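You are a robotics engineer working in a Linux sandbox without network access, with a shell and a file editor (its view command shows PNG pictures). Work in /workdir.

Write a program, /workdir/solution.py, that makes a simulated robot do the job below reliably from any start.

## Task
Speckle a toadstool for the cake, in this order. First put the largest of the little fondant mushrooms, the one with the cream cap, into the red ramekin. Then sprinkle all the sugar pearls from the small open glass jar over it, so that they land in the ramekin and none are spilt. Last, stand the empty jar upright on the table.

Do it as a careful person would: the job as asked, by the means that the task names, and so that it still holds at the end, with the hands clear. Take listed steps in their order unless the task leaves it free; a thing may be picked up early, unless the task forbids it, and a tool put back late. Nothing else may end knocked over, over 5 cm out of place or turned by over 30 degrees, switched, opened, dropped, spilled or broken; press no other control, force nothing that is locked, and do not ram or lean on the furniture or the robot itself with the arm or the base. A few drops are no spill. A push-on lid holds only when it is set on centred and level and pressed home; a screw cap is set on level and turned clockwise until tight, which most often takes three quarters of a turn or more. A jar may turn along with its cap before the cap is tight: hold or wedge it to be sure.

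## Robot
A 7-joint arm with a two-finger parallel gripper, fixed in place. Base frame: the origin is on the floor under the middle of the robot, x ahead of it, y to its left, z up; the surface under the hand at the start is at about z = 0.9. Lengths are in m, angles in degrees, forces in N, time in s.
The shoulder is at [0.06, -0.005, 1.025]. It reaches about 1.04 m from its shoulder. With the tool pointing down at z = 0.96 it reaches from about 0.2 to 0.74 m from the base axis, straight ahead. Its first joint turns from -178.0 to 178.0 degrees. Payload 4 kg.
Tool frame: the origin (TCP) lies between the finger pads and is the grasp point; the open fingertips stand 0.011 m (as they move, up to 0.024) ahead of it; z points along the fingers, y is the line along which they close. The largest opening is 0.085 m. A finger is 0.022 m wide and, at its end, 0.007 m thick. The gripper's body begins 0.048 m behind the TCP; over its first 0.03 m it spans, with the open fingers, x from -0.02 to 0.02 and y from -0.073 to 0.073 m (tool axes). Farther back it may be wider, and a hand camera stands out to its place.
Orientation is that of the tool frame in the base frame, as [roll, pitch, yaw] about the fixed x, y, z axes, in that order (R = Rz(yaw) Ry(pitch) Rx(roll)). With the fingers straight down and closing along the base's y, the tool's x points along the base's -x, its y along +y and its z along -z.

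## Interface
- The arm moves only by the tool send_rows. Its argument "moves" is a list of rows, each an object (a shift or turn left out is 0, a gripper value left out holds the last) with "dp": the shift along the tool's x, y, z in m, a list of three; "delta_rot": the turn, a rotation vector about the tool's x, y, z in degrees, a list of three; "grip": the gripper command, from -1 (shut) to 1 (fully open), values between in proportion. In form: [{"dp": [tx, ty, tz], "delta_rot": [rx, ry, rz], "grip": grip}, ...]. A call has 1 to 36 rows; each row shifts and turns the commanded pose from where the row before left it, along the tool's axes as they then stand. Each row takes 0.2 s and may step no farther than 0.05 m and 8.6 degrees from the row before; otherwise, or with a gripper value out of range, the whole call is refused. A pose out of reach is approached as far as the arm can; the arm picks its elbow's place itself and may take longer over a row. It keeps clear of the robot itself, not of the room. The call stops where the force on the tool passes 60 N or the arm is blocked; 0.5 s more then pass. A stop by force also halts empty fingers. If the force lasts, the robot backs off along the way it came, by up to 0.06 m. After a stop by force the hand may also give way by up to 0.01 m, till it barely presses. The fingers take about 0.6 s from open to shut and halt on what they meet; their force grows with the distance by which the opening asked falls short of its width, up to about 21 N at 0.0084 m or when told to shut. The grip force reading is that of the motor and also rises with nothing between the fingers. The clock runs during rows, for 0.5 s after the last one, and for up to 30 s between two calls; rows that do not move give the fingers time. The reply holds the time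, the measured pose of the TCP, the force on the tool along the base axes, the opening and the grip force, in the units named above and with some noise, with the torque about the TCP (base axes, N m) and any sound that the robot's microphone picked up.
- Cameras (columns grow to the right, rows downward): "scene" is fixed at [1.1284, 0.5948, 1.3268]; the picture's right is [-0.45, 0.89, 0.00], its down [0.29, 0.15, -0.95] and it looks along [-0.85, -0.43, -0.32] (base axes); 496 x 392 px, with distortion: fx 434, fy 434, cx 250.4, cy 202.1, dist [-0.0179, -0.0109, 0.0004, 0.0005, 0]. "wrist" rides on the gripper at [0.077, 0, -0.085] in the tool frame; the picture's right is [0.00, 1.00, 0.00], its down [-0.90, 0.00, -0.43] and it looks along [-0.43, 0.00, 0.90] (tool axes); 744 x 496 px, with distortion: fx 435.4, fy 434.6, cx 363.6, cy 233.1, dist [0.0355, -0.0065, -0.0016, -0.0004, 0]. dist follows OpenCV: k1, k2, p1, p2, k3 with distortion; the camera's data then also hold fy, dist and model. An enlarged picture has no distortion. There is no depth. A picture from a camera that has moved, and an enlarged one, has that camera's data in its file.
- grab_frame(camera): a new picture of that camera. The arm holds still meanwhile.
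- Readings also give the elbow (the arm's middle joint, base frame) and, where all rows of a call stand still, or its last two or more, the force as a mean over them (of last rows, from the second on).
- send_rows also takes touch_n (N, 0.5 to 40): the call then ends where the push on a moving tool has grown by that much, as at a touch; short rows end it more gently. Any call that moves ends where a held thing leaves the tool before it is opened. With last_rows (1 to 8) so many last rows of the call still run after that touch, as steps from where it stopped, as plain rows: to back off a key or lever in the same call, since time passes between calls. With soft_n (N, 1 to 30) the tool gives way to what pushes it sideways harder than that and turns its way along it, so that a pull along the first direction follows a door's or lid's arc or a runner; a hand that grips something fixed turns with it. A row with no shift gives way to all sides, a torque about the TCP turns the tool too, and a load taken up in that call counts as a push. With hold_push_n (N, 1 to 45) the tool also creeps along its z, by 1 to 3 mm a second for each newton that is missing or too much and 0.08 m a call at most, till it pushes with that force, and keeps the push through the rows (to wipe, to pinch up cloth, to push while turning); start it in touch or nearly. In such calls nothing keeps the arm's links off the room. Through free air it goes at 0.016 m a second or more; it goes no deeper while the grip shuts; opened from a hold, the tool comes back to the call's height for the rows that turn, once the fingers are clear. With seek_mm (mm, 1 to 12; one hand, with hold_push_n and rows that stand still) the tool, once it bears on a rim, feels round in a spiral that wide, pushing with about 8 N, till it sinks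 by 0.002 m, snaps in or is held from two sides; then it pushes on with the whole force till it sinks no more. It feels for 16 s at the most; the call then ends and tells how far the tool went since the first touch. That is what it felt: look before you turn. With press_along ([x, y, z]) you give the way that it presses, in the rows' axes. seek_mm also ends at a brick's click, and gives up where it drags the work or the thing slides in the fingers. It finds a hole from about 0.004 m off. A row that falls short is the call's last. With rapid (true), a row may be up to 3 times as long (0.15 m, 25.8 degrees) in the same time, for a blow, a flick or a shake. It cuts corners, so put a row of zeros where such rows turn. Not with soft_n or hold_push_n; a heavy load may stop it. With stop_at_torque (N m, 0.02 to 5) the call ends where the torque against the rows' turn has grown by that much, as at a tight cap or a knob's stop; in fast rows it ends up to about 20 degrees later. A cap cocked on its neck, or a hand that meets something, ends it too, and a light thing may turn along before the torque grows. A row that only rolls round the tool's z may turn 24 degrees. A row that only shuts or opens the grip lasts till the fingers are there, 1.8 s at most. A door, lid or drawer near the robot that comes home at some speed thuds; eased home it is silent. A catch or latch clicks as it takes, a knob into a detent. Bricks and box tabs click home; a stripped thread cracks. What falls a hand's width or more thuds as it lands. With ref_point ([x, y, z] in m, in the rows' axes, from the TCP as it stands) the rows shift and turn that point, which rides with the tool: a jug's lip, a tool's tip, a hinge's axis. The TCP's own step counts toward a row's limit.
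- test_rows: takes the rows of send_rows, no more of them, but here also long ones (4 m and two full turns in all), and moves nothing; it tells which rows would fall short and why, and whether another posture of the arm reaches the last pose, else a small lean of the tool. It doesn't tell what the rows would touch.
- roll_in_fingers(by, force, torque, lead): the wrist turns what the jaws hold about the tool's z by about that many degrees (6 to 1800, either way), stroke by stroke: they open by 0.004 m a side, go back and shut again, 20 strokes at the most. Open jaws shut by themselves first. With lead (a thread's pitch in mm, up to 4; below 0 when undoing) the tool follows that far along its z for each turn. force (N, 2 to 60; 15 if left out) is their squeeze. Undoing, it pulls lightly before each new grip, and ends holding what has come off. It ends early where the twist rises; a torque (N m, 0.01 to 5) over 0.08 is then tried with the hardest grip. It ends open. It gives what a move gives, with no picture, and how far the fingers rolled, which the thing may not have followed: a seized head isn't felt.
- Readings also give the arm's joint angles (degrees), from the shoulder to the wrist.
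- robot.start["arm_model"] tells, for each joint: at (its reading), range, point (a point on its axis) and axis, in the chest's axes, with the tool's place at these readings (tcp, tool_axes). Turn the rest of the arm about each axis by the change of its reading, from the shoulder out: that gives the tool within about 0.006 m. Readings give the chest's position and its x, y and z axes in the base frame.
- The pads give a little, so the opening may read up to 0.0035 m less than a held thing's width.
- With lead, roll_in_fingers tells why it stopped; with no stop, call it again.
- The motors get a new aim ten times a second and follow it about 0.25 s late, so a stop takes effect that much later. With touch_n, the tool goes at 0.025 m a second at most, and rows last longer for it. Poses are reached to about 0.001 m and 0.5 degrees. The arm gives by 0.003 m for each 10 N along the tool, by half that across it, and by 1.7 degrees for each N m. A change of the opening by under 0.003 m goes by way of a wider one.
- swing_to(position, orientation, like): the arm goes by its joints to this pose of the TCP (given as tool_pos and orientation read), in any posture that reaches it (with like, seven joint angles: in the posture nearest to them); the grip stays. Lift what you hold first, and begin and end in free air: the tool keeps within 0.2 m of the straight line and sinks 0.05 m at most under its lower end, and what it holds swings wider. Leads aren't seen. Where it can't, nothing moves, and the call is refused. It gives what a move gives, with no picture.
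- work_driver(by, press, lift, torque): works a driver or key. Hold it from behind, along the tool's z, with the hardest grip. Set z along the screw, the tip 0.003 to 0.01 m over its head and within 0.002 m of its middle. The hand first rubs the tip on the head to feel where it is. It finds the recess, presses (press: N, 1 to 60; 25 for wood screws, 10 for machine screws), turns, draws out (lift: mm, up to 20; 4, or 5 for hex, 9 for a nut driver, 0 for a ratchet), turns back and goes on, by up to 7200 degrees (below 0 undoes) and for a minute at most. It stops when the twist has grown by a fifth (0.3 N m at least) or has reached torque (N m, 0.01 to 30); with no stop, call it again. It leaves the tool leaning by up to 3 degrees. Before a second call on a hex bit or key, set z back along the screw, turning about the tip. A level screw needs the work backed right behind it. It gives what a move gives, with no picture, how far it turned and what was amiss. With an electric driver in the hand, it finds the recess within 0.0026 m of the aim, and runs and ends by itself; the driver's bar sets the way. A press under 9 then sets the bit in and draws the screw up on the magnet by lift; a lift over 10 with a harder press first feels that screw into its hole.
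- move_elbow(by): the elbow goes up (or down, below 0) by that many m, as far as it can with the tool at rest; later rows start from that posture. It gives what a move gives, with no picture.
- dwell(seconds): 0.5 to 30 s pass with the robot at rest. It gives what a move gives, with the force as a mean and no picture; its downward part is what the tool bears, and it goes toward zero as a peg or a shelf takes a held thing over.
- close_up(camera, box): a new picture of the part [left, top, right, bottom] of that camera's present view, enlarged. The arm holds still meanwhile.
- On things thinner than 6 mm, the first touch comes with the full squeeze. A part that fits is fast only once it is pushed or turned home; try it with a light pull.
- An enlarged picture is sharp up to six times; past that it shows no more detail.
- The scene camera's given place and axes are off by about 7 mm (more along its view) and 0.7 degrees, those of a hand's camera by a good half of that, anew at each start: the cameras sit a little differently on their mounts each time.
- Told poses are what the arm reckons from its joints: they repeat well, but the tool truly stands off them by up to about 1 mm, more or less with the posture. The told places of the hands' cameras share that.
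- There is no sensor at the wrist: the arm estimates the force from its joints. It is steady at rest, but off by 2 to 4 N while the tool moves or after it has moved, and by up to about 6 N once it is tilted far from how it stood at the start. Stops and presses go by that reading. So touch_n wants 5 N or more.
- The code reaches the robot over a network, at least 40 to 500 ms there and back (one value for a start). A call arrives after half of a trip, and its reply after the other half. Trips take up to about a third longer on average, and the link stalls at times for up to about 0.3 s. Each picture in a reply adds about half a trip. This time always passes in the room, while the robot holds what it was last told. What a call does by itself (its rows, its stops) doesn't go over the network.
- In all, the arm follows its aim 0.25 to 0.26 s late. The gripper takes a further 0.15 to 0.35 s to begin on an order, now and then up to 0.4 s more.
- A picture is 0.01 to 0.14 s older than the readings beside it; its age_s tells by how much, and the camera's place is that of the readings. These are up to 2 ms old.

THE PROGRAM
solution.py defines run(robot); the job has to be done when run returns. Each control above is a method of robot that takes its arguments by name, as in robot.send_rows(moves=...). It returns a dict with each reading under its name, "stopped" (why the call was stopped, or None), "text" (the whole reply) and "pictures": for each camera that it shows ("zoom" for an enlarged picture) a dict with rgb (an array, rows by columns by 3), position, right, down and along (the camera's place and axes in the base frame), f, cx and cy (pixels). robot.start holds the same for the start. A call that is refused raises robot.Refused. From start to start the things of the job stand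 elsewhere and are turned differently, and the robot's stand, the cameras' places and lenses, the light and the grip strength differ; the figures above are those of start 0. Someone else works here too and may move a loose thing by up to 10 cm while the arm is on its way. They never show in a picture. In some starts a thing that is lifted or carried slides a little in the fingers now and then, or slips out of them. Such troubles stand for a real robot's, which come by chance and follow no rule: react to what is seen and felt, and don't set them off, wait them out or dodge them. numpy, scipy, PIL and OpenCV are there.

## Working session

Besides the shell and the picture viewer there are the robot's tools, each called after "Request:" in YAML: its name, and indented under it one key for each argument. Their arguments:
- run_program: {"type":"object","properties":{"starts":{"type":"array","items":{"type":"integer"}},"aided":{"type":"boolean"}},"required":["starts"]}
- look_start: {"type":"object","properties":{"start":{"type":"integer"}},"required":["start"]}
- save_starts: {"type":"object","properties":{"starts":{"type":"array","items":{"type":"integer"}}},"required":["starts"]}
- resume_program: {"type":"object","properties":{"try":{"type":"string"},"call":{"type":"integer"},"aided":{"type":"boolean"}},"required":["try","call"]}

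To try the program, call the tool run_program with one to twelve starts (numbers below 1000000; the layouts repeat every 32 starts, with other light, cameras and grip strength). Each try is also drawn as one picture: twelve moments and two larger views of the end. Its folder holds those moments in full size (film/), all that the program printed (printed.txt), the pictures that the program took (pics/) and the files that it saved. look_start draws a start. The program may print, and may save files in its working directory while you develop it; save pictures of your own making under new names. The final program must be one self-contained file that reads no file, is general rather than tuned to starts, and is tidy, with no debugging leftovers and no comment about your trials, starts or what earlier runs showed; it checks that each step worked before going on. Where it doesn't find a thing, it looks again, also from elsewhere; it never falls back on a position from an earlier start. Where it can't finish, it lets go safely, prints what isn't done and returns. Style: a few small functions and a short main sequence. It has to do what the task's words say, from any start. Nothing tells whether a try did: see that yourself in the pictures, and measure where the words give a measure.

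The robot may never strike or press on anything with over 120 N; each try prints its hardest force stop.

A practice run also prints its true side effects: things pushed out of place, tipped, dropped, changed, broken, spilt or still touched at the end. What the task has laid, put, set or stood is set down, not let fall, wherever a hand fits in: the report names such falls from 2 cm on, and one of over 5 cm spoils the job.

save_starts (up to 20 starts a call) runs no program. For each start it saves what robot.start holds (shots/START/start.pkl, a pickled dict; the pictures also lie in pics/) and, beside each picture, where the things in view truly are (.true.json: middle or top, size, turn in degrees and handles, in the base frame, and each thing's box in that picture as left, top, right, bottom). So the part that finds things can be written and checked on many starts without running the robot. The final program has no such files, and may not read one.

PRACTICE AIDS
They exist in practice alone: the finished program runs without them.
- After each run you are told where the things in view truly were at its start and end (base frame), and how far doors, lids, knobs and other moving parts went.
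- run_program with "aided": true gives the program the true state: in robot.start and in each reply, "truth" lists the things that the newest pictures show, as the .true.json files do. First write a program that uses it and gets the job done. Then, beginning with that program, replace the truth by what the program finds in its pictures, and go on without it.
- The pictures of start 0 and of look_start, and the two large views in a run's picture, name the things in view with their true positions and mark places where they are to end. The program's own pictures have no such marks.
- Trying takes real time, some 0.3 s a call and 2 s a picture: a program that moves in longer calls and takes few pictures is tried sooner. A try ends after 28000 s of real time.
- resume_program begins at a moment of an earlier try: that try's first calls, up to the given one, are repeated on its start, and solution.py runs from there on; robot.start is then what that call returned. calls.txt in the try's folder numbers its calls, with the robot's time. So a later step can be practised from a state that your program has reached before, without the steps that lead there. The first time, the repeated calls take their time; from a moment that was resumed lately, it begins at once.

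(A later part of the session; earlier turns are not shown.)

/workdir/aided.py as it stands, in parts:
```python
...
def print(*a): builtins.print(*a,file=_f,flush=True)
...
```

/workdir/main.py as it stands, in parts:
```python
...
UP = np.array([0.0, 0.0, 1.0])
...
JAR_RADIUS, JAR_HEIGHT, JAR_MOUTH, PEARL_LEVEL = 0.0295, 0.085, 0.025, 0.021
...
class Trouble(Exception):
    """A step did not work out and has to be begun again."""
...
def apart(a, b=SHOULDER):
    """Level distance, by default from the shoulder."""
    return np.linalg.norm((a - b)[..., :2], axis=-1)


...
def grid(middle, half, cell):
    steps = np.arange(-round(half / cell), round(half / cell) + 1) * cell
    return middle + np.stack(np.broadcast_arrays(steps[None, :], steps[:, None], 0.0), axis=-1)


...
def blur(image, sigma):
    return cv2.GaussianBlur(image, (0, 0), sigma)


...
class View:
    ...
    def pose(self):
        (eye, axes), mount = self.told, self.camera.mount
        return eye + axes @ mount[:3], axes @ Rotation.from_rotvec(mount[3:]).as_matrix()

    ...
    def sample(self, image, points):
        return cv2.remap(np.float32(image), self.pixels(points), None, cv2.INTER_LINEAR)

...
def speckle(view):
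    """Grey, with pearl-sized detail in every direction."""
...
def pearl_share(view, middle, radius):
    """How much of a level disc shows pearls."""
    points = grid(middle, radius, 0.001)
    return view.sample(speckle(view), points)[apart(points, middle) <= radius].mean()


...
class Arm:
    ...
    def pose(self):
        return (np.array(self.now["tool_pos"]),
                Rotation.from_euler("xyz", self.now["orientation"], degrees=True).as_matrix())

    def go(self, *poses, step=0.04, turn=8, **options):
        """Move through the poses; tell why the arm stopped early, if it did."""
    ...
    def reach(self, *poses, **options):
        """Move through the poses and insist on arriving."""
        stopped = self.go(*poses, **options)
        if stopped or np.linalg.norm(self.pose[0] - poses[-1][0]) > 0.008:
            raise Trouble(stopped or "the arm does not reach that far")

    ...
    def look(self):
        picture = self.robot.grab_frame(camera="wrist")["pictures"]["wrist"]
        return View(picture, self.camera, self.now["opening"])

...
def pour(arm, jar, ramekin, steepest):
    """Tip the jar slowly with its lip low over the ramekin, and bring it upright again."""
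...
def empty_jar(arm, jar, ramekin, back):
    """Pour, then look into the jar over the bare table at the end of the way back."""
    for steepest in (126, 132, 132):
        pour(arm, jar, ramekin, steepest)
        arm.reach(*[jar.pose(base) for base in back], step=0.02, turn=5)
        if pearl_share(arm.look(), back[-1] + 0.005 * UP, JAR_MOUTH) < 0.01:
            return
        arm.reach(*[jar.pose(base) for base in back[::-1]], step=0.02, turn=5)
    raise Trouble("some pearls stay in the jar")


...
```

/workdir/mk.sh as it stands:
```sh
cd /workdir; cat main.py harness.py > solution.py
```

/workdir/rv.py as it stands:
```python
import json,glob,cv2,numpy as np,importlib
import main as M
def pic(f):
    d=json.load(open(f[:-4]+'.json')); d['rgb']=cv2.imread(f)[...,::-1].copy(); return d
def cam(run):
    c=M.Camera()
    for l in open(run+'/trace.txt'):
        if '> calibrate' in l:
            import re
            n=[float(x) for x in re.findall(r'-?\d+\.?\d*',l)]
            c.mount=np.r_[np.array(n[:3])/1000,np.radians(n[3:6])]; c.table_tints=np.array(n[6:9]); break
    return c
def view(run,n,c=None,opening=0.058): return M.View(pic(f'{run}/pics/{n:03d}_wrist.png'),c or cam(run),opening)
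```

View /workdir/v/a.png

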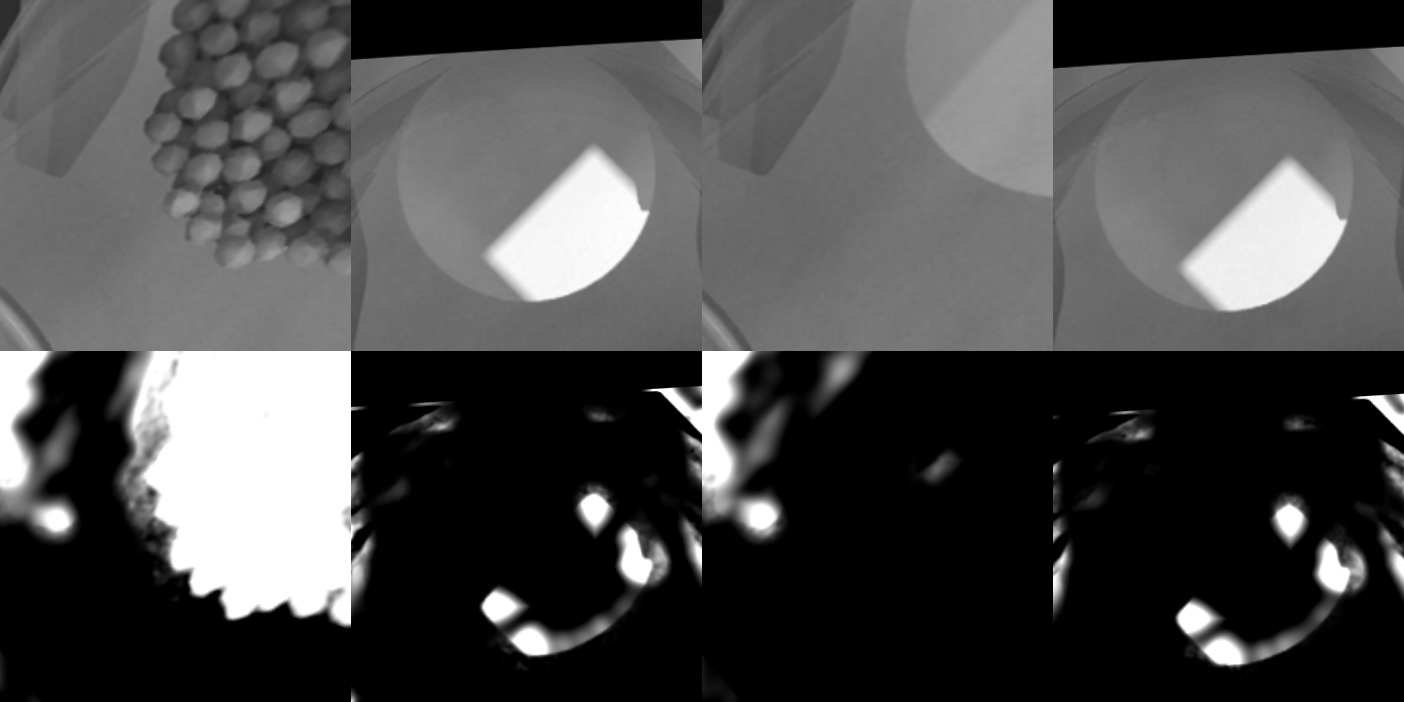

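```bash
cd /workdir; python - <<'E'
s=open('main.py').read()
s=s.replace('''    """How much of a level disc shows pearls."""
    points = grid(middle, radius, 0.001)
    return view.sample(speckle(view), points)[apart(points, middle) <= radius].mean()
''','''    """How much of a level disc shows pearls; the corners of a glare do not count."""
    points = grid(middle, radius, 0.001)
    bright = view.sample(blur(view.grey, 2), points) > np.median(view.grey[view.clear]) + 0.2
    shown = view.sample(speckle(view), points) * ~ndimage.maximum_filter(bright, 11)
    return shown[apart(points, middle) <= radius].mean()
''')
s=s.replace('''    for steepest in (126, 132, 132):
        pour(arm, jar, ramekin, steepest)
        arm.reach(*[jar.pose(base) for base in back], step=0.02, turn=5)
        if pearl_share(arm.look(), back[-1] + 0.005 * UP, JAR_MOUTH) < 0.01:
            return
        arm.reach(*[jar.pose(base) for base in back[::-1]], step=0.02, turn=5)
    raise Trouble("some pearls stay in the jar")
''','''    for steepest, way in ((126, []), (132, back[::-1])):
        arm.go(*[jar.pose(base) for base in way], step=0.02, turn=5)
        pour(arm, jar, ramekin, steepest)
        arm.reach(*[jar.pose(base) for base in back], step=0.02, turn=5)
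        if pearl_share(arm.look(), back[-1] + 0.005 * UP, JAR_MOUTH) < 0.01:
            return
    print("Not confirmed: the jar being quite empty.")
''')
open('main.py','w').write(s)
E
python - <<'E'
from rv import *
r='runs/012_start3'
for n,base in ((155,[0.655,0.28,0.918]),(179,[0.655,0.28,0.918]),(145,[0.7688,0.3267,0.918]),(111,[0.342,0.025,0.918])):
    print(n,M.pearl_share(view(r,n),np.array(base)+0.005*M.UP,0.025))
E
sh mk.sh
```

```text
155 0.00021739857
179 0.0015300576
145 0.9990667
111 0.38642487
```

Request:
run_program:
  starts: [0,14,31,5,10,22,28,25]
  aided: true

```text
start 0: the program ran to its end; ended at 177 s after 124 calls; force stops 0; side effects: none; picture: runs/013_start0/film.png
truly, at the start (base frame, m): fondant mushroom middle [0.506, 0.098, 0.913], turned -150.0 degrees; ramekin middle [0.572, 0.466, 0.923], turned 166.0 degrees; open jar of sugar pearls middle [0.298, 0.066, 0.942], turned 45.0 degrees; work table top [0.509, 0.467, 0.9], turned 135.0 degrees; phone side button middle [0.466, -0.067, 0.905], slid to -0.0 (shut 0.0, open 0.001); phone middle [0.511, -0.083, 0.905], turned 128.0 degrees; fine paintbrush middle [0.49, 0.049, 0.904], turned -170.0 degrees; icing lump middle [0.589, -0.099, 0.906], turned 74.0 degrees; fondant mushroom middle [0.592, 0.025, 0.91], turned -21.0 degrees; fondant mushroom middle [0.545, 0.085, 0.907], turned 155.0 degrees; icing spatula middle [0.603, -0.146, 0.907], turned 74.0 degrees; blue plunger middle [0.607, 0.078, 0.931], slid to -0.0 (shut 0.0, open 0.005); ganache lump middle [0.347, 0.196, 0.921], turned -173.0 degrees; chocolatey teaspoon middle [0.395, 0.185, 0.924], turned 119.0 degrees; fondant mushroom middle [0.56, 0.118, 0.908], turned -39.0 degrees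; flower plunger mould middle [0.607, 0.078, 0.913], turned 135.0 degrees
truly, at the end (base frame, m): fondant mushroom middle [0.571, 0.463, 0.921], turned -133.0 degrees; ramekin middle [0.572, 0.466, 0.923], turned 166.0 degrees; open jar of sugar pearls middle [0.656, 0.426, 0.942], turned 11.0 degrees; work table top [0.509, 0.467, 0.9], turned 135.0 degrees; unpainted meringue drop middle [0.383, 0.504, 0.909], turned 144.0 degrees; unpainted meringue drop middle [0.344, 0.469, 0.909], turned 144.0 degrees; unpainted meringue mushroom cap middle [0.38, 0.544, 0.91], turned 133.0 degrees; paint plate middle [0.341, 0.265, 0.91], turned 135.0 degrees; unpainted meringue mushroom cap middle [0.338, 0.52, 0.911], turned 139.0 degrees; unpainted meringue mushroom cap middle [0.297, 0.44, 0.91], turned 137.0 degrees; meringue stem middle [0.312, 0.487, 0.908], turned 137.0 degrees; chocolatey teaspoon middle [0.395, 0.185, 0.924], turned 119.0 degrees; unpainted meringue drop middle [0.331, 0.564, 0.91], turned 145.0 degrees; ganache lump middle [0.347, 0.196, 0.921], turned -173.0 degrees; cling film scrap middle [0.638, 0.202, 0.903], its own corners [[0.68, 0.218, 0.906], [0.603, 0.232, 0.901], [0.598, 0.185, 0.907], [0.671, 0.172, 0.907]], 92% lying open; white chocolate button middle [0.581, 0.167, 0.904], turned 135.0 degrees
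truly, parts that move: phone side button slides from 0 (shut) to 1 (open) mm: -0 at the start, -0 to -0 on the way, -0 at the end; blue plunger slides from 0 (shut) to 5 (open) mm: -0 at the start, -0 to -0 on the way, -0 at the end

start 14: the program ran to its end; ended at 223 s after 138 calls; force stops 0; side effects: none; picture: runs/013_start14/film.png
truly, at the start (base frame, m): fondant mushroom middle [0.506, -0.044, 0.913], turned -150.0 degrees; ramekin middle [0.614, 0.201, 0.923], turned -39.0 degrees; open jar of sugar pearls middle [0.403, -0.197, 0.942], turned 36.0 degrees; work table top [0.509, 0.325, 0.9], turned 135.0 degrees; chocolatey teaspoon middle [0.395, 0.044, 0.924], turned 119.0 degrees; paint plate middle [0.341, 0.124, 0.91], turned 135.0 degrees; ganache lump middle [0.347, 0.054, 0.921], turned -173.0 degrees; unpainted meringue drop middle [0.344, 0.328, 0.909], turned 144.0 degrees; unpainted meringue mushroom cap middle [0.297, 0.299, 0.91], turned 137.0 degrees; unpainted meringue drop middle [0.383, 0.362, 0.909], turned 144.0 degrees; unpainted meringue drop middle [0.241, 0.234, 0.909], turned 146.0 degrees; meringue stem middle [0.312, 0.346, 0.908], turned 137.0 degrees; wide paintbrush middle [0.214, 0.212, 0.909], turned 63.0 degrees; unpainted meringue mushroom cap middle [0.338, 0.379, 0.911], turned 139.0 degrees; white chocolate button middle [0.581, 0.026, 0.904], turned 135.0 degrees; unpainted meringue mushroom cap middle [0.38, 0.403, 0.91], turned 133.0 degrees
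truly, at the end (base frame, m): fondant mushroom middle [0.619, 0.194, 0.921], turned -156.0 degrees; ramekin middle [0.614, 0.201, 0.923], turned -39.0 degrees; open jar of sugar pearls middle [0.415, -0.045, 0.942], turned 56.0 degrees; work table top [0.509, 0.325, 0.9], turned 135.0 degrees; chocolatey teaspoon middle [0.395, 0.044, 0.924], turned 119.0 degrees; white chocolate button middle [0.581, 0.026, 0.904], turned 135.0 degrees; cling film scrap middle [0.638, 0.061, 0.903], its own corners [[0.68, 0.077, 0.906], [0.603, 0.09, 0.901], [0.598, 0.043, 0.907], [0.671, 0.03, 0.907]], 92% lying open; white chocolate button middle [0.556, 0.0, 0.904], turned 135.0 degrees; paint plate middle [0.341, 0.124, 0.91], turned 135.0 degrees; white chocolate button middle [0.571, -0.003, 0.904], turned 135.0 degrees; ganache lump middle [0.347, 0.054, 0.921], turned -173.0 degrees; fondant mushroom middle [0.56, -0.024, 0.908], turned -39.0 degrees; white chocolate button middle [0.588, -0.005, 0.904], turned 135.0 degrees; white chocolate button middle [0.602, -0.015, 0.904], turned 135.0 degrees; white chocolate button middle [0.599, -0.036, 0.904], turned 135.0 degrees; fondant mushroom middle [0.545, -0.057, 0.907], turned 155.0 degrees
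truly, parts that move: phone side button slides from 0 (shut) to 1 (open) mm: -0 at the start, -0 to -0 on the way, -0 at the end; blue plunger slides from 0 (shut) to 5 (open) mm: -0 at the start, -0 to -0 on the way, -0 at the end

start 31: the program ran to its end; ended at 339 s after 216 calls; force stops 0; side effects: none; picture: runs/013_start31/film.png
truly, at the start (base frame, m): fondant mushroom middle [0.542, -0.009, 0.913], turned -150.0 degrees; ramekin middle [0.713, 0.334, 0.923], turned 151.0 degrees; open jar of sugar pearls middle [0.325, -0.006, 0.942], turned 55.0 degrees; work table top [0.544, 0.361, 0.9], turned 135.0 degrees; ganache lump middle [0.382, 0.089, 0.921], turned -173.0 degrees; chocolatey teaspoon middle [0.431, 0.079, 0.924], turned 119.0 degrees; paint plate middle [0.376, 0.159, 0.91], turned 135.0 degrees; white chocolate chunk middle [0.216, 0.073, 0.906], turned 147.0 degrees; unpainted meringue drop middle [0.26, 0.228, 0.91], turned 131.0 degrees; wide paintbrush middle [0.249, 0.247, 0.909], turned 63.0 degrees; unpainted meringue drop middle [0.276, 0.269, 0.909], turned 146.0 degrees; unpainted meringue drop middle [0.225, 0.268, 0.912], turned 143.0 degrees; fine paintbrush middle [0.526, -0.057, 0.904], turned -170.0 degrees; meringue stem middle [0.173, 0.24, 0.909], turned 141.0 degrees; white chocolate button middle [0.591, 0.035, 0.904], turned 135.0 degrees; fondant mushroom middle [0.595, 0.012, 0.908], turned -39.0 degrees
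truly, at the end (base frame, m): fondant mushroom middle [0.536, -0.016, 0.916], turned 28.0 degrees; ramekin middle [0.713, 0.334, 0.923], turned 151.0 degrees; open jar of sugar pearls middle [0.325, -0.006, 0.942], turned 55.0 degrees; work table top [0.544, 0.361, 0.9], turned 135.0 degrees; fine paintbrush middle [0.526, -0.057, 0.904], turned -170.0 degrees; fondant mushroom middle [0.58, -0.021, 0.907], turned 155.0 degrees; blue plunger middle [0.642, -0.028, 0.931], slid to -0.0 (shut 0.0, open 0.005); fondant mushroom middle [0.595, 0.012, 0.908], turned -39.0 degrees; white chocolate button middle [0.591, 0.035, 0.904], turned 135.0 degrees; chocolatey teaspoon middle [0.431, 0.079, 0.924], turned 119.0 degrees; white chocolate button middle [0.606, 0.032, 0.904], turned 135.0 degrees; white chocolate button middle [0.623, 0.03, 0.904], turned 135.0 degrees; fondant mushroom middle [0.628, -0.081, 0.91], turned -21.0 degrees; flower plunger mould middle [0.642, -0.028, 0.913], turned 135.0 degrees; white chocolate button middle [0.634, -0.001, 0.904], turned 135.0 degrees; white chocolate button middle [0.617, 0.061, 0.904], turned 135.0 degrees
truly, parts that move: phone side button slides from 0 (shut) to 1 (open) mm: -0 at the start, -0 to -0 on the way, -0 at the end; blue plunger slides from 0 (shut) to 5 (open) mm: -0 at the start, -0 to -0 on the way, -0 at the end
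Attempt 1: the mushroom is not in the fingers
Attempt 2: the mushroom is not to be seen
Attempt 3: the arm does not reach that far
Attempt 4: the mushroom is not to be seen
Attempt 5: the mushroom is not in the fingers
Not done: the mushroom is not in the ramekin and the pearls are not poured.

start 5: the program ran to its end; ended at 279 s after 170 calls; force stops 0; side effects: none; picture: runs/013_start5/film.png
truly, at the start (base frame, m): fondant mushroom middle [0.506, -0.044, 0.913], turned -150.0 degrees; ramekin middle [0.605, 0.324, 0.923], turned -135.0 degrees; open jar of sugar pearls middle [0.32, -0.069, 0.942], turned 93.0 degrees; work table top [0.509, 0.325, 0.9], turned 135.0 degrees; fine paintbrush middle [0.49, -0.092, 0.904], turned -170.0 degrees; ganache lump middle [0.347, 0.054, 0.921], turned -173.0 degrees; phone side button middle [0.466, -0.209, 0.905], slid to -0.0 (shut 0.0, open 0.001); chocolatey teaspoon middle [0.395, 0.044, 0.924], turned 119.0 degrees; phone middle [0.511, -0.225, 0.905], turned 128.0 degrees; fondant mushroom middle [0.545, -0.057, 0.907], turned 155.0 degrees; fondant mushroom middle [0.56, -0.024, 0.908], turned -39.0 degrees; blue plunger middle [0.607, -0.064, 0.931], slid to -0.0 (shut 0.0, open 0.005); fondant mushroom middle [0.592, -0.116, 0.91], turned -21.0 degrees; white chocolate button middle [0.556, 0.0, 0.904], turned 135.0 degrees; white chocolate chunk middle [0.181, 0.038, 0.906], turned 147.0 degrees; paint plate middle [0.341, 0.124, 0.91], turned 135.0 degrees
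truly, at the end (base frame, m): fondant mushroom middle [0.608, 0.319, 0.921], turned -144.0 degrees; ramekin middle [0.605, 0.324, 0.923], turned -135.0 degrees; open jar of sugar pearls middle [0.677, 0.262, 0.942], turned 91.0 degrees; work table top [0.509, 0.325, 0.9], turned 135.0 degrees; unpainted meringue mushroom cap middle [0.38, 0.403, 0.91], turned 133.0 degrees; unpainted meringue mushroom cap middle [0.338, 0.379, 0.911], turned 139.0 degrees; unpainted meringue mushroom cap middle [0.297, 0.299, 0.91], turned 137.0 degrees; paint plate middle [0.341, 0.124, 0.91], turned 135.0 degrees; chocolatey teaspoon middle [0.395, 0.044, 0.924], turned 119.0 degrees; unpainted meringue drop middle [0.331, 0.423, 0.91], turned 145.0 degrees; cling film scrap middle [0.638, 0.061, 0.903], its own corners [[0.68, 0.077, 0.905], [0.603, 0.09, 0.901], [0.598, 0.043, 0.907], [0.671, 0.03, 0.907]], 92% lying open; white chocolate button middle [0.581, 0.026, 0.904], turned 135.0 degrees; unpainted meringue mushroom cap middle [0.273, 0.372, 0.91], turned 125.0 degrees; ganache lump middle [0.347, 0.054, 0.921], turned -173.0 degrees; white chocolate button middle [0.556, 0.0, 0.904], turned 135.0 degrees; white chocolate button middle [0.571, -0.003, 0.904], turned 135.0 degrees
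truly, parts that move: phone side button slides from 0 (shut) to 1 (open) mm: -0 at the start, -0 to -0 on the way, -0 at the end; blue plunger slides from 0 (shut) to 5 (open) mm: -0 at the start, -0 to -0 on the way, -0 at the end
Attempt 1: stopped in row 6: the held thing left the tool; the commanded pose is now the measured one

start 10: the program ran to its end; ended at 378 s after 304 calls; force stops 0; side effects: sugar pearls tipped; spilled 35 ml or g; something was spilt; picture: runs/013_start10/film.png
truly, at the start (base frame, m): fondant mushroom middle [0.506, -0.044, 0.913], turned -150.0 degrees; ramekin middle [0.521, 0.337, 0.923], turned -161.0 degrees; open jar of sugar pearls middle [0.514, 0.091, 0.942], turned 134.0 degrees; work table top [0.509, 0.325, 0.9], turned 135.0 degrees; paint plate middle [0.341, 0.124, 0.91], turned 135.0 degrees; chocolatey teaspoon middle [0.395, 0.044, 0.924], turned 119.0 degrees; unpainted meringue drop middle [0.344, 0.328, 0.909], turned 144.0 degrees; unpainted meringue mushroom cap middle [0.297, 0.299, 0.91], turned 137.0 degrees; ganache lump middle [0.347, 0.054, 0.921], turned -173.0 degrees; unpainted meringue drop middle [0.383, 0.362, 0.909], turned 144.0 degrees; meringue stem middle [0.312, 0.346, 0.908], turned 137.0 degrees; unpainted meringue drop middle [0.241, 0.234, 0.909], turned 146.0 degrees; unpainted meringue mushroom cap middle [0.338, 0.379, 0.911], turned 139.0 degrees; wide paintbrush middle [0.214, 0.212, 0.909], turned 63.0 degrees; unpainted meringue mushroom cap middle [0.38, 0.403, 0.91], turned 133.0 degrees; unpainted meringue mushroom cap middle [0.273, 0.372, 0.91], turned 125.0 degrees
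truly, at the end (base frame, m): ramekin middle [0.504, 0.334, 0.923], turned -170.0 degrees; open jar of sugar pearls middle [0.614, 0.25, 0.929], turned 174.0 degrees; work table top [0.509, 0.325, 0.9], turned 135.0 degrees
truly, parts that move: phone side button slides from 0 (shut) to 1 (open) mm: -0 at the start, -0 to -0 on the way, -0 at the end; blue plunger slides from 0 (shut) to 5 (open) mm: -0 at the start, -0 to -0 on the way, -0 at the end
Attempt 1: the ramekin has been moved
Attempt 2: the jar of pearls is not to be seen
Attempt 3: the jar of pearls is not to be seen
Attempt 4: the jar of pearls is not to be seen
Attempt 5: the jar of pearls is not to be seen
Not done: the pearls are not all poured.

start 22: the program ran to its end; ended at 378 s after 285 calls; force stops 0; side effects: none; picture: runs/013_start22/film.png
truly, at the start (base frame, m): fondant mushroom middle [0.506, 0.098, 0.913], turned -150.0 degrees; ramekin middle [0.669, 0.424, 0.923], turned -8.0 degrees; open jar of sugar pearls middle [0.27, 0.089, 0.942], turned -53.0 degrees; work table top [0.509, 0.467, 0.9], turned 135.0 degrees; ganache lump middle [0.347, 0.196, 0.921], turned -173.0 degrees; chocolatey teaspoon middle [0.395, 0.185, 0.924], turned 119.0 degrees; paint plate middle [0.341, 0.265, 0.91], turned 135.0 degrees; fine paintbrush middle [0.49, 0.049, 0.904], turned -170.0 degrees; white chocolate chunk middle [0.181, 0.179, 0.906], turned 147.0 degrees; fondant mushroom middle [0.545, 0.085, 0.907], turned 155.0 degrees; fondant mushroom middle [0.56, 0.118, 0.908], turned -39.0 degrees; white chocolate button middle [0.556, 0.141, 0.904], turned 135.0 degrees; phone side button middle [0.466, -0.067, 0.905], slid to -0.0 (shut 0.0, open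 0.001); white chocolate button middle [0.571, 0.138, 0.904], turned 135.0 degrees; blue plunger middle [0.607, 0.078, 0.931], slid to -0.0 (shut 0.0, open 0.005); white chocolate button middle [0.581, 0.167, 0.904], turned 135.0 degrees
truly, at the end (base frame, m): fondant mushroom middle [0.676, 0.421, 0.921], turned -140.0 degrees; ramekin middle [0.669, 0.423, 0.923], turned -7.0 degrees; open jar of sugar pearls middle [0.605, 0.303, 0.942], turned -86.0 degrees; work table top [0.509, 0.467, 0.9], turned 135.0 degrees; cling film scrap middle [0.638, 0.202, 0.903], its own corners [[0.68, 0.218, 0.906], [0.603, 0.232, 0.901], [0.598, 0.185, 0.907], [0.671, 0.172, 0.907]], 92% lying open; white chocolate button middle [0.581, 0.167, 0.904], turned 135.0 degrees; white chocolate button middle [0.556, 0.141, 0.904], turned 135.0 degrees; white chocolate button middle [0.571, 0.138, 0.904], turned 135.0 degrees; white chocolate button middle [0.588, 0.137, 0.904], turned 135.0 degrees; white chocolate button middle [0.602, 0.126, 0.904], turned 135.0 degrees; fondant mushroom middle [0.56, 0.118, 0.908], turned -39.0 degrees; chocolatey teaspoon middle [0.395, 0.185, 0.924], turned 119.0 degrees; unpainted meringue drop middle [0.383, 0.504, 0.909], turned 144.0 degrees; paint plate middle [0.341, 0.265, 0.91], turned 135.0 degrees; white chocolate button middle [0.599, 0.105, 0.904], turned 135.0 degrees; unpainted meringue drop middle [0.344, 0.469, 0.909], turned 144.0 degrees
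truly, parts that move: phone side button slides from 0 (shut) to 1 (open) mm: -0 at the start, -0 to -0 on the way, -0 at the end; blue plunger slides from 0 (shut) to 5 (open) mm: -0 at the start, -0 to -0 on the way, -0 at the end
Attempt 1: stopped in row 6: the held thing left the tool; the commanded pose is now the measured one
Attempt 2: stopped in row 6: the held thing left the tool; the commanded pose is now the measured one
Attempt 3: stopped in row 6: the held thing left the tool; the commanded pose is now the measured one

start 28: the program ran to its end; ended at 187 s after 134 calls; force stops 0; side effects: none; picture: runs/013_start28/film.png
truly, at the start (base frame, m): fondant mushroom middle [0.511, 0.273, 0.913], turned 75.0 degrees; ramekin middle [0.691, -0.146, 0.923], turned 152.0 degrees; open jar of sugar pearls middle [0.703, 0.438, 0.942], turned -91.0 degrees; work table top [0.77, 0.01, 0.9], turned 0.0 degrees; silicone leaf mould middle [0.332, 0.115, 0.908]; blue plunger middle [0.426, 0.216, 0.931], slid to -0.0 (shut 0.0, open 0.005); baking paper sheet middle [0.382, 0.12, 0.9], its own corners [[0.219, -0.07, 0.9], [0.545, -0.07, 0.904], [0.545, 0.31, 0.9], [0.219, 0.31, 0.9]], 100% lying open; grey fondant lump middle [0.271, 0.034, 0.914], turned 0.0 degrees; flower plunger mould middle [0.426, 0.216, 0.913], turned 0.0 degrees; fondant acorn middle [0.331, 0.229, 0.906], turned 0.0 degrees; cling film scrap middle [0.492, 0.106, 0.903], its own corners [[0.473, 0.065, 0.906], [0.537, 0.109, 0.901], [0.507, 0.146, 0.907], [0.447, 0.104, 0.907]], 92% lying open; white chocolate button middle [0.463, 0.185, 0.904], turned 0.0 degrees; white chocolate button middle [0.451, 0.202, 0.904], turned 0.0 degrees; white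 chocolate button middle [0.481, 0.188, 0.904], turned 0.0 degrees; fondant mushroom middle [0.399, 0.263, 0.91], turned -156.0 degrees; white chocolate button middle [0.507, 0.171, 0.904], turned 0.0 degrees
truly, at the end (base frame, m): fondant mushroom middle [0.69, -0.149, 0.921], turned -9.0 degrees; ramekin middle [0.691, -0.146, 0.923], turned 152.0 degrees; open jar of sugar pearls middle [0.741, -0.064, 0.942], turned -141.0 degrees; work table top [0.77, 0.01, 0.9], turned 0.0 degrees; cling film scrap middle [0.492, 0.106, 0.903], its own corners [[0.473, 0.065, 0.906], [0.537, 0.109, 0.901], [0.507, 0.146, 0.907], [0.447, 0.104, 0.907]], 92% lying open; white chocolate button middle [0.507, 0.171, 0.904], turned 0.0 degrees; baking paper sheet middle [0.382, 0.12, 0.9], its own corners [[0.219, -0.07, 0.9], [0.545, -0.07, 0.904], [0.545, 0.31, 0.9], [0.219, 0.31, 0.9]], 100% lying open; white chocolate button middle [0.481, 0.188, 0.904], turned 0.0 degrees; white chocolate button middle [0.463, 0.185, 0.904], turned 0.0 degrees; white chocolate button middle [0.494, 0.198, 0.904], turned 0.0 degrees; white chocolate button middle [0.507, 0.207, 0.904], turned 0.0 degrees; grey fondant lump middle [0.271, 0.034, 0.914], turned 0.0 degrees; silicone leaf mould middle [0.332, 0.115, 0.908]; white chocolate button middle [0.451, 0.202, 0.904], turned 0.0 degrees; fondant mushroom middle [0.487, 0.221, 0.908], turned -174.0 degrees; unpainted meringue drop middle [0.885, 0.073, 0.909], turned 9.0 degrees
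truly, parts that move: blue plunger slides from 0 (shut) to 5 (open) mm: -0 at the start, -0 to -0 on the way, -0 at the end; phone side button slides from 0 (shut) to 1 (open) mm: -0 at the start, -0 to -0 on the way, -0 at the end

start 25: the program ran to its end; ended at 160 s after 112 calls; force stops 0; side effects: none; picture: runs/013_start25/film.png
truly, at the start (base frame, m): fondant mushroom middle [0.542, -0.009, 0.913], turned -150.0 degrees; ramekin middle [0.53, 0.344, 0.923], turned -124.0 degrees; open jar of sugar pearls middle [0.561, 0.145, 0.942], turned 54.0 degrees; work table top [0.544, 0.361, 0.9], turned 135.0 degrees; ganache lump middle [0.382, 0.089, 0.921], turned -173.0 degrees; chocolatey teaspoon middle [0.431, 0.079, 0.924], turned 119.0 degrees; fine paintbrush middle [0.526, -0.057, 0.904], turned -170.0 degrees; paint plate middle [0.376, 0.159, 0.91], turned 135.0 degrees; white chocolate chunk middle [0.216, 0.073, 0.906], turned 147.0 degrees; fondant mushroom middle [0.58, -0.021, 0.907], turned 155.0 degrees; phone side button middle [0.502, -0.173, 0.905], slid to -0.0 (shut 0.0, open 0.001); fondant mushroom middle [0.595, 0.012, 0.908], turned -39.0 degrees; white chocolate button middle [0.591, 0.035, 0.904], turned 135.0 degrees; blue plunger middle [0.642, -0.028, 0.931], slid to -0.0 (shut 0.0, open 0.005); white chocolate button middle [0.606, 0.032, 0.904], turned 135.0 degrees; phone middle [0.546, -0.189, 0.905], turned 128.0 degrees
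truly, at the end (base frame, m): fondant mushroom middle [0.531, 0.341, 0.921], turned -140.0 degrees; ramekin middle [0.53, 0.344, 0.923], turned -124.0 degrees; open jar of sugar pearls middle [0.606, 0.293, 0.942], turned 55.0 degrees; work table top [0.544, 0.361, 0.9], turned 135.0 degrees; unpainted meringue drop middle [0.38, 0.363, 0.909], turned 144.0 degrees; unpainted meringue mushroom cap middle [0.333, 0.334, 0.91], turned 137.0 degrees; unpainted meringue drop middle [0.418, 0.397, 0.909], turned 144.0 degrees; paint plate middle [0.376, 0.159, 0.91], turned 135.0 degrees; meringue stem middle [0.347, 0.381, 0.908], turned 137.0 degrees; unpainted meringue mushroom cap middle [0.374, 0.414, 0.911], turned 139.0 degrees; unpainted meringue mushroom cap middle [0.415, 0.438, 0.91], turned 133.0 degrees; unpainted meringue drop middle [0.276, 0.269, 0.909], turned 146.0 degrees; chocolatey teaspoon middle [0.431, 0.079, 0.924], turned 119.0 degrees; unpainted meringue drop middle [0.278, 0.358, 0.908], turned 129.0 degrees; unpainted meringue mushroom cap middle [0.308, 0.407, 0.91], turned 125.0 degrees; wide paintbrush middle [0.249, 0.247, 0.909], turned 63.0 degrees
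truly, parts that move: phone side button slides from 0 (shut) to 1 (open) mm: -0 at the start, -0 to -0 on the way, -0 at the end; blue plunger slides from 0 (shut) to 5 (open) mm: -0 at the start, -0 to -0 on the way, -0 at the end
```

```bash
cd /workdir; cat > tr.sh <<'E'
# tr.sh run : trace without survey moves
grep -v look runs/$1/trace.txt | grep -vE 'send_ [0-9]+ [0-9.]+ \[[-0-9.]+, [-0-9.]+, 1\.1[67]' | sed -E 's/ \[[-0-9, ]+\] op/ op/' | cut -c1-${2:-150}
E
sh tr.sh 013_start31; echo; sh tr.sh 013_start22 | head -70
```

```text
     TRUE M [0.542, -0.009, 0.913] -150.0 8
     TRUE K [0.713, 0.334, 0.923] 151.0 0
     TRUE J [0.325, -0.006, 0.942] 55.0 0
1 swing 0 8.5 [0.2029, 0.1429, 1.1759] op 0.0853 0.1 [0.1, -1.2, 0.5] 
  > calibrate [1.9 1.6 3.2] [-0.17  0.16 -0.77] tints [ 0.14 -0.14  0.6 ]
  > locate the ramekin n12 score 0.69 [0.7125 0.3345 0.9   ] yaw 0 err [-0.5  0.5]
  > locate the mushroom n12 score 0.73 [ 0.541 -0.007  0.9  ] yaw 27 err [-1.  2.]
25 send_ 16 46.8 [0.5282, -0.0156, 0.9962] op 0.0853 0.1 [-1.5, 0.5, -0.4] 
  > locate the mushroom n1 score 0.89 [ 0.54  -0.008  0.9  ] yaw 27 err [-2.  1.]
27 send_ 1 49.9 [0.5282, -0.0144, 0.9949] op 0.0265 0.1 [0.3, -0.3, -0.9] 
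28 send_ 3 51.2 [0.5275, -0.0148, 0.9524] op 0.0265 0.1 [-1.2, -0.9, 1.1] 
29 send_ 6 53.2 [0.5275, -0.0143, 0.9271] op 0.0265 0.1 [0.3, 0.5, 1.6] 
30 send_ 1 54.5 [0.5274, -0.0142, 0.9269] op 0.0092 4.9 [0.4, 0.5, 1.0] 
     TRUE M [0.542, -0.007, 0.913] -150.0 6
31 send_ 6 56.5 [0.5273, -0.0143, 1.0072] op 0.0067 0.0 [0.0, 0.0, 0.0] 
     TRUE M [0.53, -0.015, 0.916] 3.0 109
32 send_ 1 57.9 [0.5273, -0.0144, 1.0071] op 0.0259 0.1 [0.0, 0.6, -0.5] 
     TRUE M [0.529, -0.015, 0.916] 0.0 106
33 send_ 5 59.6 [0.5265, -0.014, 1.1503] op 0.0259 0.0 [1.3, 0.3, -0.4] 
34 send_ 1 61.4 [0.5265, -0.014, 1.15] op 0.0853 0.1 [-0.2, 0.8, 0.2] 
35 swing 0 64.5 [0.176, 0.1651, 1.1755] op 0.0853 0.1 [-0.2, 0.4, 0.2] 
  > locate the ramekin n17 score 0.77 [0.7125 0.3345 0.9   ] yaw 0 err [-0.5  0.5]
  > locate the mushroom n17 score 0.49 [ 0.5235 -0.0135  0.9   ] yaw 303 err [-5.5  1.5]
69 send_ 19 116.5 [0.5142, 0.0003, 0.9952] op 0.0853 0.2 [-0.5, 0.1, 0.0] 
  > locate the mushroom n1 score 0.70 [ 0.5225 -0.0115  0.9   ] yaw 312 err [-6.5  3.5]
71 send_ 4 118.8 [0.5137, -0.0008, 1.1507] op 0.0853 0.0 [-1.2, 0.0, -0.4] 
72 send_ 1 119.8 [0.5138, -0.0006, 1.1502] op 0.0853 0.2 [-0.4, -0.1, -0.3] 
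73 swing 0 123.2 [0.1453, 0.1836, 1.1764] op 0.0853 0.1 [-0.3, -0.6, 0.2] 
  > locate the ramekin n18 score 0.65 [0.7125 0.335  0.9   ] yaw 0 err [-0.5  1. ]
  > locate the mushroom n18 score 0.47 [ 0.742 -0.165  0.9  ] yaw 72 err [ 213. -150.]
109 send_ 29 179.6 [0.7216, -0.1494, 1.002] op 0.0853 0.1 [0.3, -0.6, 0.5]  out of reach, approached as far as the arm can: row 28 (row 28: joint 4 at
110 send_ 6 180.8 [0.7202, -0.1492, 1.0063] op 0.0853 0.0 [-0.3, 0.3, -0.2]  out of reach, approached as far as the arm can: row 1 (row 1: joint 4 at 
111 send_ 1 182.0 [0.7202, -0.1492, 1.0063] op 0.0853 0.0 [0.1, 1.0, -1.3] 
112 send_ 6 183.3 [0.7192, -0.1488, 1.0111] op 0.0853 0.1 [-1.2, 0.3, -0.5]  out of reach, approached as far as the arm can: row 1 (row 1: joint 4 at 
REFUSED swing_to it found no way there; nothing moved
  > locate the ramekin n22 score 0.76 [0.7125 0.3345 0.9   ] yaw 0 err [-0.5  0.5]
  > locate the mushroom n22 score 0.45 [0.0595 0.3855 0.9   ] yaw 321 err [-469.5  400.5]
157 send_ 11 252.3 [0.0494, 0.3957, 0.9964] op 0.0853 0.1 [-0.1, -0.1, 0.1] 
  > locate the mushroom n1 score 0.41 [0.056 0.387 0.9  ] yaw 318 err [-473.  402.]
159 send_ 5 254.6 [0.0499, 0.3952, 1.1505] op 0.0853 0.1 [-0.8, -0.3, -1.2] 
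160 send_ 1 255.6 [0.0498, 0.3954, 1.15] op 0.0853 0.0 [-0.2, -0.1, -0.8] 
REFUSED swing_to it found no way there; nothing moved
  > locate the ramekin n22 score 0.74 [0.713 0.334 0.9  ] yaw 0 err [0. 0.]
  > locate the mushroom n22 score 0.45 [ 0.523 -0.016  0.9  ] yaw 318 err [-6. -1.]
205 send_ 24 324.4 [0.5133, -0.0056, 0.9962] op 0.0853 0.0 [-1.0, -1.2, -0.5] 
  > locate the mushroom n1 score 0.71 [ 0.522 -0.013  0.9  ] yaw 324 err [-7.  2.]
207 send_ 1 326.6 [0.5133, -0.0057, 0.9963] op 0.0259 0.1 [0.1, -1.3, -0.9] 
208 send_ 3 328.1 [0.5101, -0.0044, 0.9517] op 0.0259 0.1 [-0.8, -0.6, -0.6] 
209 send_ 5 329.8 [0.5109, -0.0056, 0.9277] op 0.0259 0.1 [-0.2, -0.2, 0.7] 
210 send_ 1 331.2 [0.5109, -0.0055, 0.9279] op 0.0081 0.0 [0.0, 0.0, 1.1] 
     TRUE M [0.536, -0.016, 0.916] 28.0 117
211 send_ 6 333.1 [0.51, -0.0047, 1.0072] op 0.0081 0.0 [-0.8, 0.3, -1.9] 
212 send_ 1 334.7 [0.51, -0.0047, 1.0069] op 0.0259 0.1 [-1.7, 0.8, -0.7] 
213 send_ 5 337.2 [0.5109, -0.0049, 1.1491] op 0.0259 0.1 [0.2, 1.2, -0.2] 
214 send_ 1 338.8 [0.5109, -0.0049, 1.1491] op 0.0848 0.0 [0.2, 1.2, -0.1] 
cpu 22.293056394

     TRUE M [0.506, 0.098, 0.913] -150.0 8
     TRUE K [0.669, 0.424, 0.923] -8.0 0
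     TRUE J [0.27, 0.089, 0.942] -53.0 0
1 swing 0 8.6 [0.2029, 0.1426, 1.1761] op 0.0853 0.1 [1.0, 0.4, -1.2] 
  > calibrate [-1.7 -1.5 -1.4] [-0.03 -0.15 -0.05] tints [0.02 0.02 0.29]
  > locate the ramekin n12 score 0.63 [0.672  0.4235 0.9   ] yaw 0 err [ 3.  -0.5]
  > locate the mushroom n12 score 0.64 [0.5085 0.097  0.9   ] yaw 30 err [ 2.5 -1. ]
25 send_ 19 42.2 [0.4968, 0.0902, 0.9974] op 0.0853 0.0 [0.1, -0.7, -0.3] 
  > locate the mushroom n1 score 0.86 [0.5085 0.0965 0.9   ] yaw 27 err [ 2.5 -1.5]
27 send_ 1 43.8 [0.4968, 0.0897, 0.9976] op 0.0259 0.1 [-0.2, -0.9, -0.8] 
28 send_ 3 45.0 [0.4958, 0.0909, 0.952] op 0.0259 0.1 [-1.0, -0.5, -0.4] 
29 send_ 6 46.7 [0.4965, 0.0896, 0.9268] op 0.0259 0.1 [-0.1, 0.4, -0.1] 
30 send_ 1 47.9 [0.4964, 0.0896, 0.9268] op 0.0083 19.6 [-0.4, 0.5, 0.0] 
     TRUE M [0.508, 0.096, 0.913] -150.0 9
31 send_ 6 49.7 [0.4951, 0.0902, 0.9948] op 0.0079 0.1 [-0.4, 0.1, 1.6] stopped in row 6: the held thing left the tool; the commanded pose is 
     TRUE M [0.502, 0.098, 0.913] -150.0 7
32 send_ 1 50.9 [0.4952, 0.0899, 0.9941] op 0.0259 0.1 [-0.3, -0.3, 0.0] 
33 send_ 5 53.2 [0.4952, 0.0912, 1.1494] op 0.0259 0.0 [0.7, 0.2, -0.3] 
34 send_ 1 55.1 [0.4953, 0.091, 1.1493] op 0.0853 0.1 [-0.4, 0.4, -0.3] 
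35 swing 0 57.9 [0.1759, 0.1655, 1.1754] op 0.0853 0.1 [1.1, 0.3, -1.5] 
  > locate the ramekin n17 score 0.69 [0.6715 0.4235 0.9   ] yaw 0 err [ 2.5 -0.5]
  > locate the mushroom n17 score 0.62 [0.5045 0.098  0.9   ] yaw 27 err [2.5 0. ]
69 send_ 16 98.5 [0.4915, 0.094, 0.995] op 0.0853 0.0 [0.8, 0.1, 0.3] 
  > locate the mushroom n1 score 0.86 [0.5045 0.097  0.9   ] yaw 27 err [ 2.5 -1. ]
71 send_ 1 100.1 [0.4914, 0.0939, 0.9954] op 0.0263 0.0 [0.6, 0.5, -0.3] 
72 send_ 3 101.3 [0.4914, 0.0908, 0.9513] op 0.0263 0.1 [-0.7, 0.4, -0.3] 
73 send_ 5 102.8 [0.4925, 0.0894, 0.9272] op 0.0263 0.1 [-0.9, -0.4, 0.7] 
74 send_ 1 104.2 [0.4925, 0.0906, 0.9273] op 0.0083 18.9 [-0.6, 0.3, 0.8] 
     TRUE M [0.503, 0.096, 0.913] -150.0 9
75 send_ 6 106.3 [0.4923, 0.0899, 1.0078] op 0.0079 0.0 [-0.7, 0.2, -1.8] stopped in row 6: the held thing left the tool; the commanded pose is 
     TRUE M [0.497, 0.096, 0.913] -148.0 8
76 send_ 1 107.6 [0.4922, 0.0899, 1.0077] op 0.0259 0.3 [-0.4, 0.3, -2.1] 
77 send_ 5 110.0 [0.4914, 0.0895, 1.1487] op 0.0259 0.1 [-1.0, -0.3, -0.7] 
78 send_ 1 111.3 [0.4914, 0.0895, 1.1486] op 0.0853 0.0 [-1.2, -0.4, -0.8] 
79 swing 0 114.1 [0.1458, 0.1827, 1.175] op 0.0853 0.1 [0.2, -0.1, -0.7] 
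  > locate the ramekin n18 score 0.70 [0.672  0.4235 0.9   ] yaw 0 err [ 3.  -0.5]
  > locate the mushroom n18 score 0.70 [0.5    0.0945 0.9   ] yaw 30 err [ 3.  -1.5]
115 send_ 18 160.2 [0.4877, 0.0875, 0.9971] op 0.0853 0.1 [-0.1, 0.4, -0.2] 
  > locate the mushroom n1 score 0.86 [0.4995 0.095  0.9   ] yaw 30 err [ 2.5 -1. ]
117 send_ 1 162.0 [0.4871, 0.0883, 0.9971] op 0.0259 0.0 [0.3, -0.3, -0.1] 
118 send_ 3 163.3 [0.4874, 0.0878, 0.9516] op 0.0259 0.1 [0.1, 0.6, -0.2] 
119 send_ 5 164.9 [0.4872, 0.0877, 0.9275] op 0.0259 0.1 [-0.7, -0.6, 0.9] 
120 send_ 1 166.2 [0.4871, 0.0878, 0.9275] op 0.0083 19.7 [-0.6, -0.4, 0.7] 
     TRUE M [0.499, 0.095, 0.913] -148.0 9
121 send_ 6 168.9 [0.4881, 0.0884, 1.0064] op 0.0079 0.1 [0.0, 0.0, -0.7] stopped in row 6: the held thing left the tool; the commanded pose is 
     TRUE M [0.492, 0.095, 0.913] -143.0 7
122 send_ 1 170.0 [0.488, 0.0885, 1.0064] op 0.0259 0.1 [-0.1, -0.1, -0.6] 
123 send_ 5 171.6 [0.4876, 0.088, 1.1498] op 0.0259 0.1 [-0.1, 1.0, -0.8] 
124 send_ 1 172.9 [0.4876, 0.0879, 1.15] op 0.0853 0.1 [0.3, 0.9, -0.8] 
REFUSED swing_to it found no way there; nothing moved
  > locate the ramekin n22 score 0.59 [0.6715 0.424  0.9   ] yaw 0 err [2.5 0. ]
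  > locate the mushroom n22 score 0.68 [0.495 0.094 0.9  ] yaw 36 err [ 3. -1.]
169 send_ 21 229.8 [0.4834, 0.0863, 0.9963] op 0.0853 0.0 [0.4, 0.3, -0.8] 
  > locate the mushroom n1 score 0.85 [0.494  0.0945 0.9   ] yaw 33 err [ 2.  -0.5]
171 send_ 1 231.3 [0.4832, 0.0864, 0.9959] op 0.0266 0.1 [0.3, 0.5, -1.0] 
172 send_ 3 232.5 [0.4827, 0.0873, 0.9517] op 0.0266 0.0 [0.0, 0.5, -0.3] 
173 send_ 5 234.1 [0.4819, 0.0867, 0.9275] op 0.0266 0.1 [-0.5, -0.6, -1.9] 
174 send_ 1 235.4 [0.4819, 0.0866, 0.9275] op 0.0086 3.7 [-0.4, -0.8, -1.4] 
     TRUE M [0.493, 0.095, 0.913] -145.0 8
175 send_ 6 237.2 [0.4822, 0.0871, 1.0074] op 0.0086 3.3 [-1.6, -0.1, -0.8] 
     TRUE M [0.494, 0.095, 0.993] -145.0 7
176 send_ 12 240.9 [0.637, 0.3972, 1.0216] op 0.0086 3.5 [-0.4, 0.9, -0.9] 
     TRUE M [0.651, 0.408, 1.012] -143.0 16
     TRUE M [0.651, 0.407, 1.012] -143.0 16
  > locate the ramekin n1 score 0.62 [0.672  0.4235 0.9   ] yaw 0 err [ 3.  -0.5]
178 send_ 9 243.4 [0.6588, 0.412, 0.9357] op 0.0086 2.9 [-0.2, 0.1, -0.5] 
     TRUE M [0.673, 0.422, 0.926] -143.0 16
179 send_ 1 245.3 [0.6587, 0.4122, 0.9362] op 0.0205 0.0 [0.4, 0.8, -0.4] 
     TRUE M [0.675, 0.423, 0.921] -142.0 7
180 send_ 5 246.9 [0.6365, 0.3968, 1.0161] op 0.0205 0.0 [-0.2, 0.6, -2.2] 
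```

```bash
cd /workdir; for s in 0 14 5 10 28 25; do echo == $s; sh tr.sh 013_start$s | grep -E -B7 -A3 -m2 'op 0\.00[0-9]+ ' | grep -vE 'op 0.0[28]' | head -14; done; ls runs/013_start22/pics | grep png | head -20 | tr '\n' ' '
```

```text
== 0
  > locate the ramekin n12 score 0.82 [0.573 0.466 0.9  ] yaw 0 err [1. 0.]
  > locate the mushroom n12 score 0.71 [0.508 0.098 0.9  ] yaw 27 err [2. 0.]
  > locate the mushroom n1 score 0.91 [0.508  0.0975 0.9   ] yaw 27 err [ 2.  -0.5]
30 send_ 1 48.0 [0.4958, 0.0918, 0.9269] op 0.0091 4.8 [0.8, -1.9, 2.2] 
     TRUE M [0.506, 0.097, 0.913] -151.0 8
31 send_ 6 50.5 [0.4955, 0.0908, 1.0067] op 0.0091 4.7 [-0.5, -1.8, -1.7] 
     TRUE M [0.506, 0.096, 0.993] -151.0 8
32 send_ 12 53.5 [0.5466, 0.4436, 1.0194] op 0.0091 3.7 [-2.3, -2.4, -2.3] 
     TRUE M [0.557, 0.453, 1.008] -135.0 9
== 14
  > locate the ramekin n12 score 0.80 [0.6155 0.198  0.9   ] yaw 0 err [ 1.5 -3. ]
  > locate the mushroom n12 score 0.72 [ 0.508  -0.0455  0.9   ] yaw 30 err [ 2.  -1.5]
  > locate the mushroom n1 score 0.88 [ 0.5075 -0.046   0.9   ] yaw 27 err [ 1.5 -2. ]
30 send_ 1 44.8 [0.4958, -0.0527, 0.9274] op 0.0092 3.9 [-1.8, -2.3, 1.3] 
     TRUE M [0.509, -0.046, 0.913] -150.0 9
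31 send_ 6 46.6 [0.4943, -0.0518, 1.0073] op 0.0092 4.1 [0.6, -1.3, -1.4] 
     TRUE M [0.507, -0.045, 0.993] -150.0 9
32 send_ 9 49.2 [0.6054, 0.1897, 1.0225] op 0.0092 4.4 [-1.0, -1.0, 1.1] 
     TRUE M [0.619, 0.195, 1.008] -157.0 9
== 5
  > locate the ramekin n12 score 0.61 [0.6055 0.326  0.9   ] yaw 0 err [0.5 2. ]
  > locate the mushroom n12 score 0.71 [ 0.507  -0.0415  0.9   ] yaw 30 err [1.  2.5]
  > locate the mushroom n1 score 0.90 [ 0.506 -0.042  0.9  ] yaw 27 err [0. 2.]
30 send_ 1 54.4 [0.4939, -0.0485, 0.9267] op 0.0088 14.6 [-1.5, 0.5, -0.8] 
     TRUE M [0.506, -0.042, 0.913] -151.0 6
31 send_ 6 56.6 [0.4933, -0.0492, 1.0057] op 0.0072 0.2 [0.0, -0.6, 0.3] stopped in row 6: the held thing left the tool; the commanded pose is 
     TRUE M [0.501, -0.048, 0.913] -145.0 7
== 10
  > locate the ramekin n12 score 0.70 [0.522  0.3405 0.9   ] yaw 0 err [1.  3.5]
  > locate the mushroom n12 score 0.68 [ 0.508 -0.04   0.9  ] yaw 27 err [2. 4.]
  > locate the mushroom n1 score 0.88 [ 0.5075 -0.04    0.9   ] yaw 27 err [1.5 4. ]
30 send_ 1 44.5 [0.4953, -0.0461, 0.9272] op 0.0092 3.4 [1.7, 0.1, 0.4] 
     TRUE M [0.506, -0.04, 0.913] -150.0 6
31 send_ 6 46.2 [0.4952, -0.0465, 1.0072] op 0.0092 3.1 [0.3, 1.2, 0.6] 
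     TRUE M [0.506, -0.041, 0.993] -151.0 6
32 send_ 13 49.4 [0.5128, 0.3309, 1.0217] op 0.0092 3.5 [-0.7, 0.5, 0.2] 
     TRUE M [0.522, 0.337, 1.012] -142.0 10
== 28
  > locate the ramekin n12 score 0.64 [ 0.6925 -0.145   0.9   ] yaw 0 err [1.5 1. ]
  > locate the mushroom n12 score 0.70 [0.512  0.2735 0.9   ] yaw 249 err [1.  0.5]
  > locate the mushroom n1 score 0.83 [0.5105 0.2725 0.9   ] yaw 252 err [-0.5 -0.5]
30 send_ 1 48.6 [0.5154, 0.286, 0.927] op 0.0092 3.7 [-1.2, 1.5, 0.9] 
31 send_ 6 50.4 [0.5144, 0.2857, 1.0074] op 0.0092 3.2 [1.0, 1.3, 0.6] 
     TRUE M [0.51, 0.273, 0.993] 75.0 8
32 send_ 16 54.2 [0.6921, -0.1489, 1.0251] op 0.0092 3.3 [-0.2, 2.0, 0.7] 
     TRUE M [0.68, -0.146, 1.01] -10.0 12
== 25
  > locate the ramekin n12 score 0.65 [0.5305 0.3445 0.9   ] yaw 0 err [0.5 0.5]
  > locate the mushroom n12 score 0.71 [ 0.543 -0.008  0.9  ] yaw 27 err [1. 1.]
  > locate the mushroom n1 score 0.88 [ 0.5425 -0.009   0.9   ] yaw 27 err [0.5 0. ]
30 send_ 1 45.9 [0.5298, -0.0156, 0.9267] op 0.0092 4.1 [-0.1, 0.5, -1.9] 
     TRUE M [0.542, -0.008, 0.913] -151.0 8
31 send_ 6 48.4 [0.5305, -0.0155, 1.0068] op 0.0092 3.9 [0.5, 0.9, -0.5] 
     TRUE M [0.542, -0.008, 0.993] -150.0 7
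32 send_ 12 51.4 [0.5187, 0.3355, 1.025] op 0.0092 4.2 [0.9, -1.3, -1.0] 
     TRUE M [0.529, 0.344, 1.011] -141.0 8
000_scene.png 000_wrist.png 003_wrist.png 005_wrist.png 007_wrist.png 010_wrist.png 012_wrist.png 014_wrist.png 017_wrist.png 019_wrist.png 021_wrist.png 024_wrist.png 026_wrist.png 029_wrist.png 032_wrist.png 044_wrist.png 047_wrist.png 049_wrist.png 051_wrist.png 054_wrist.png 
```

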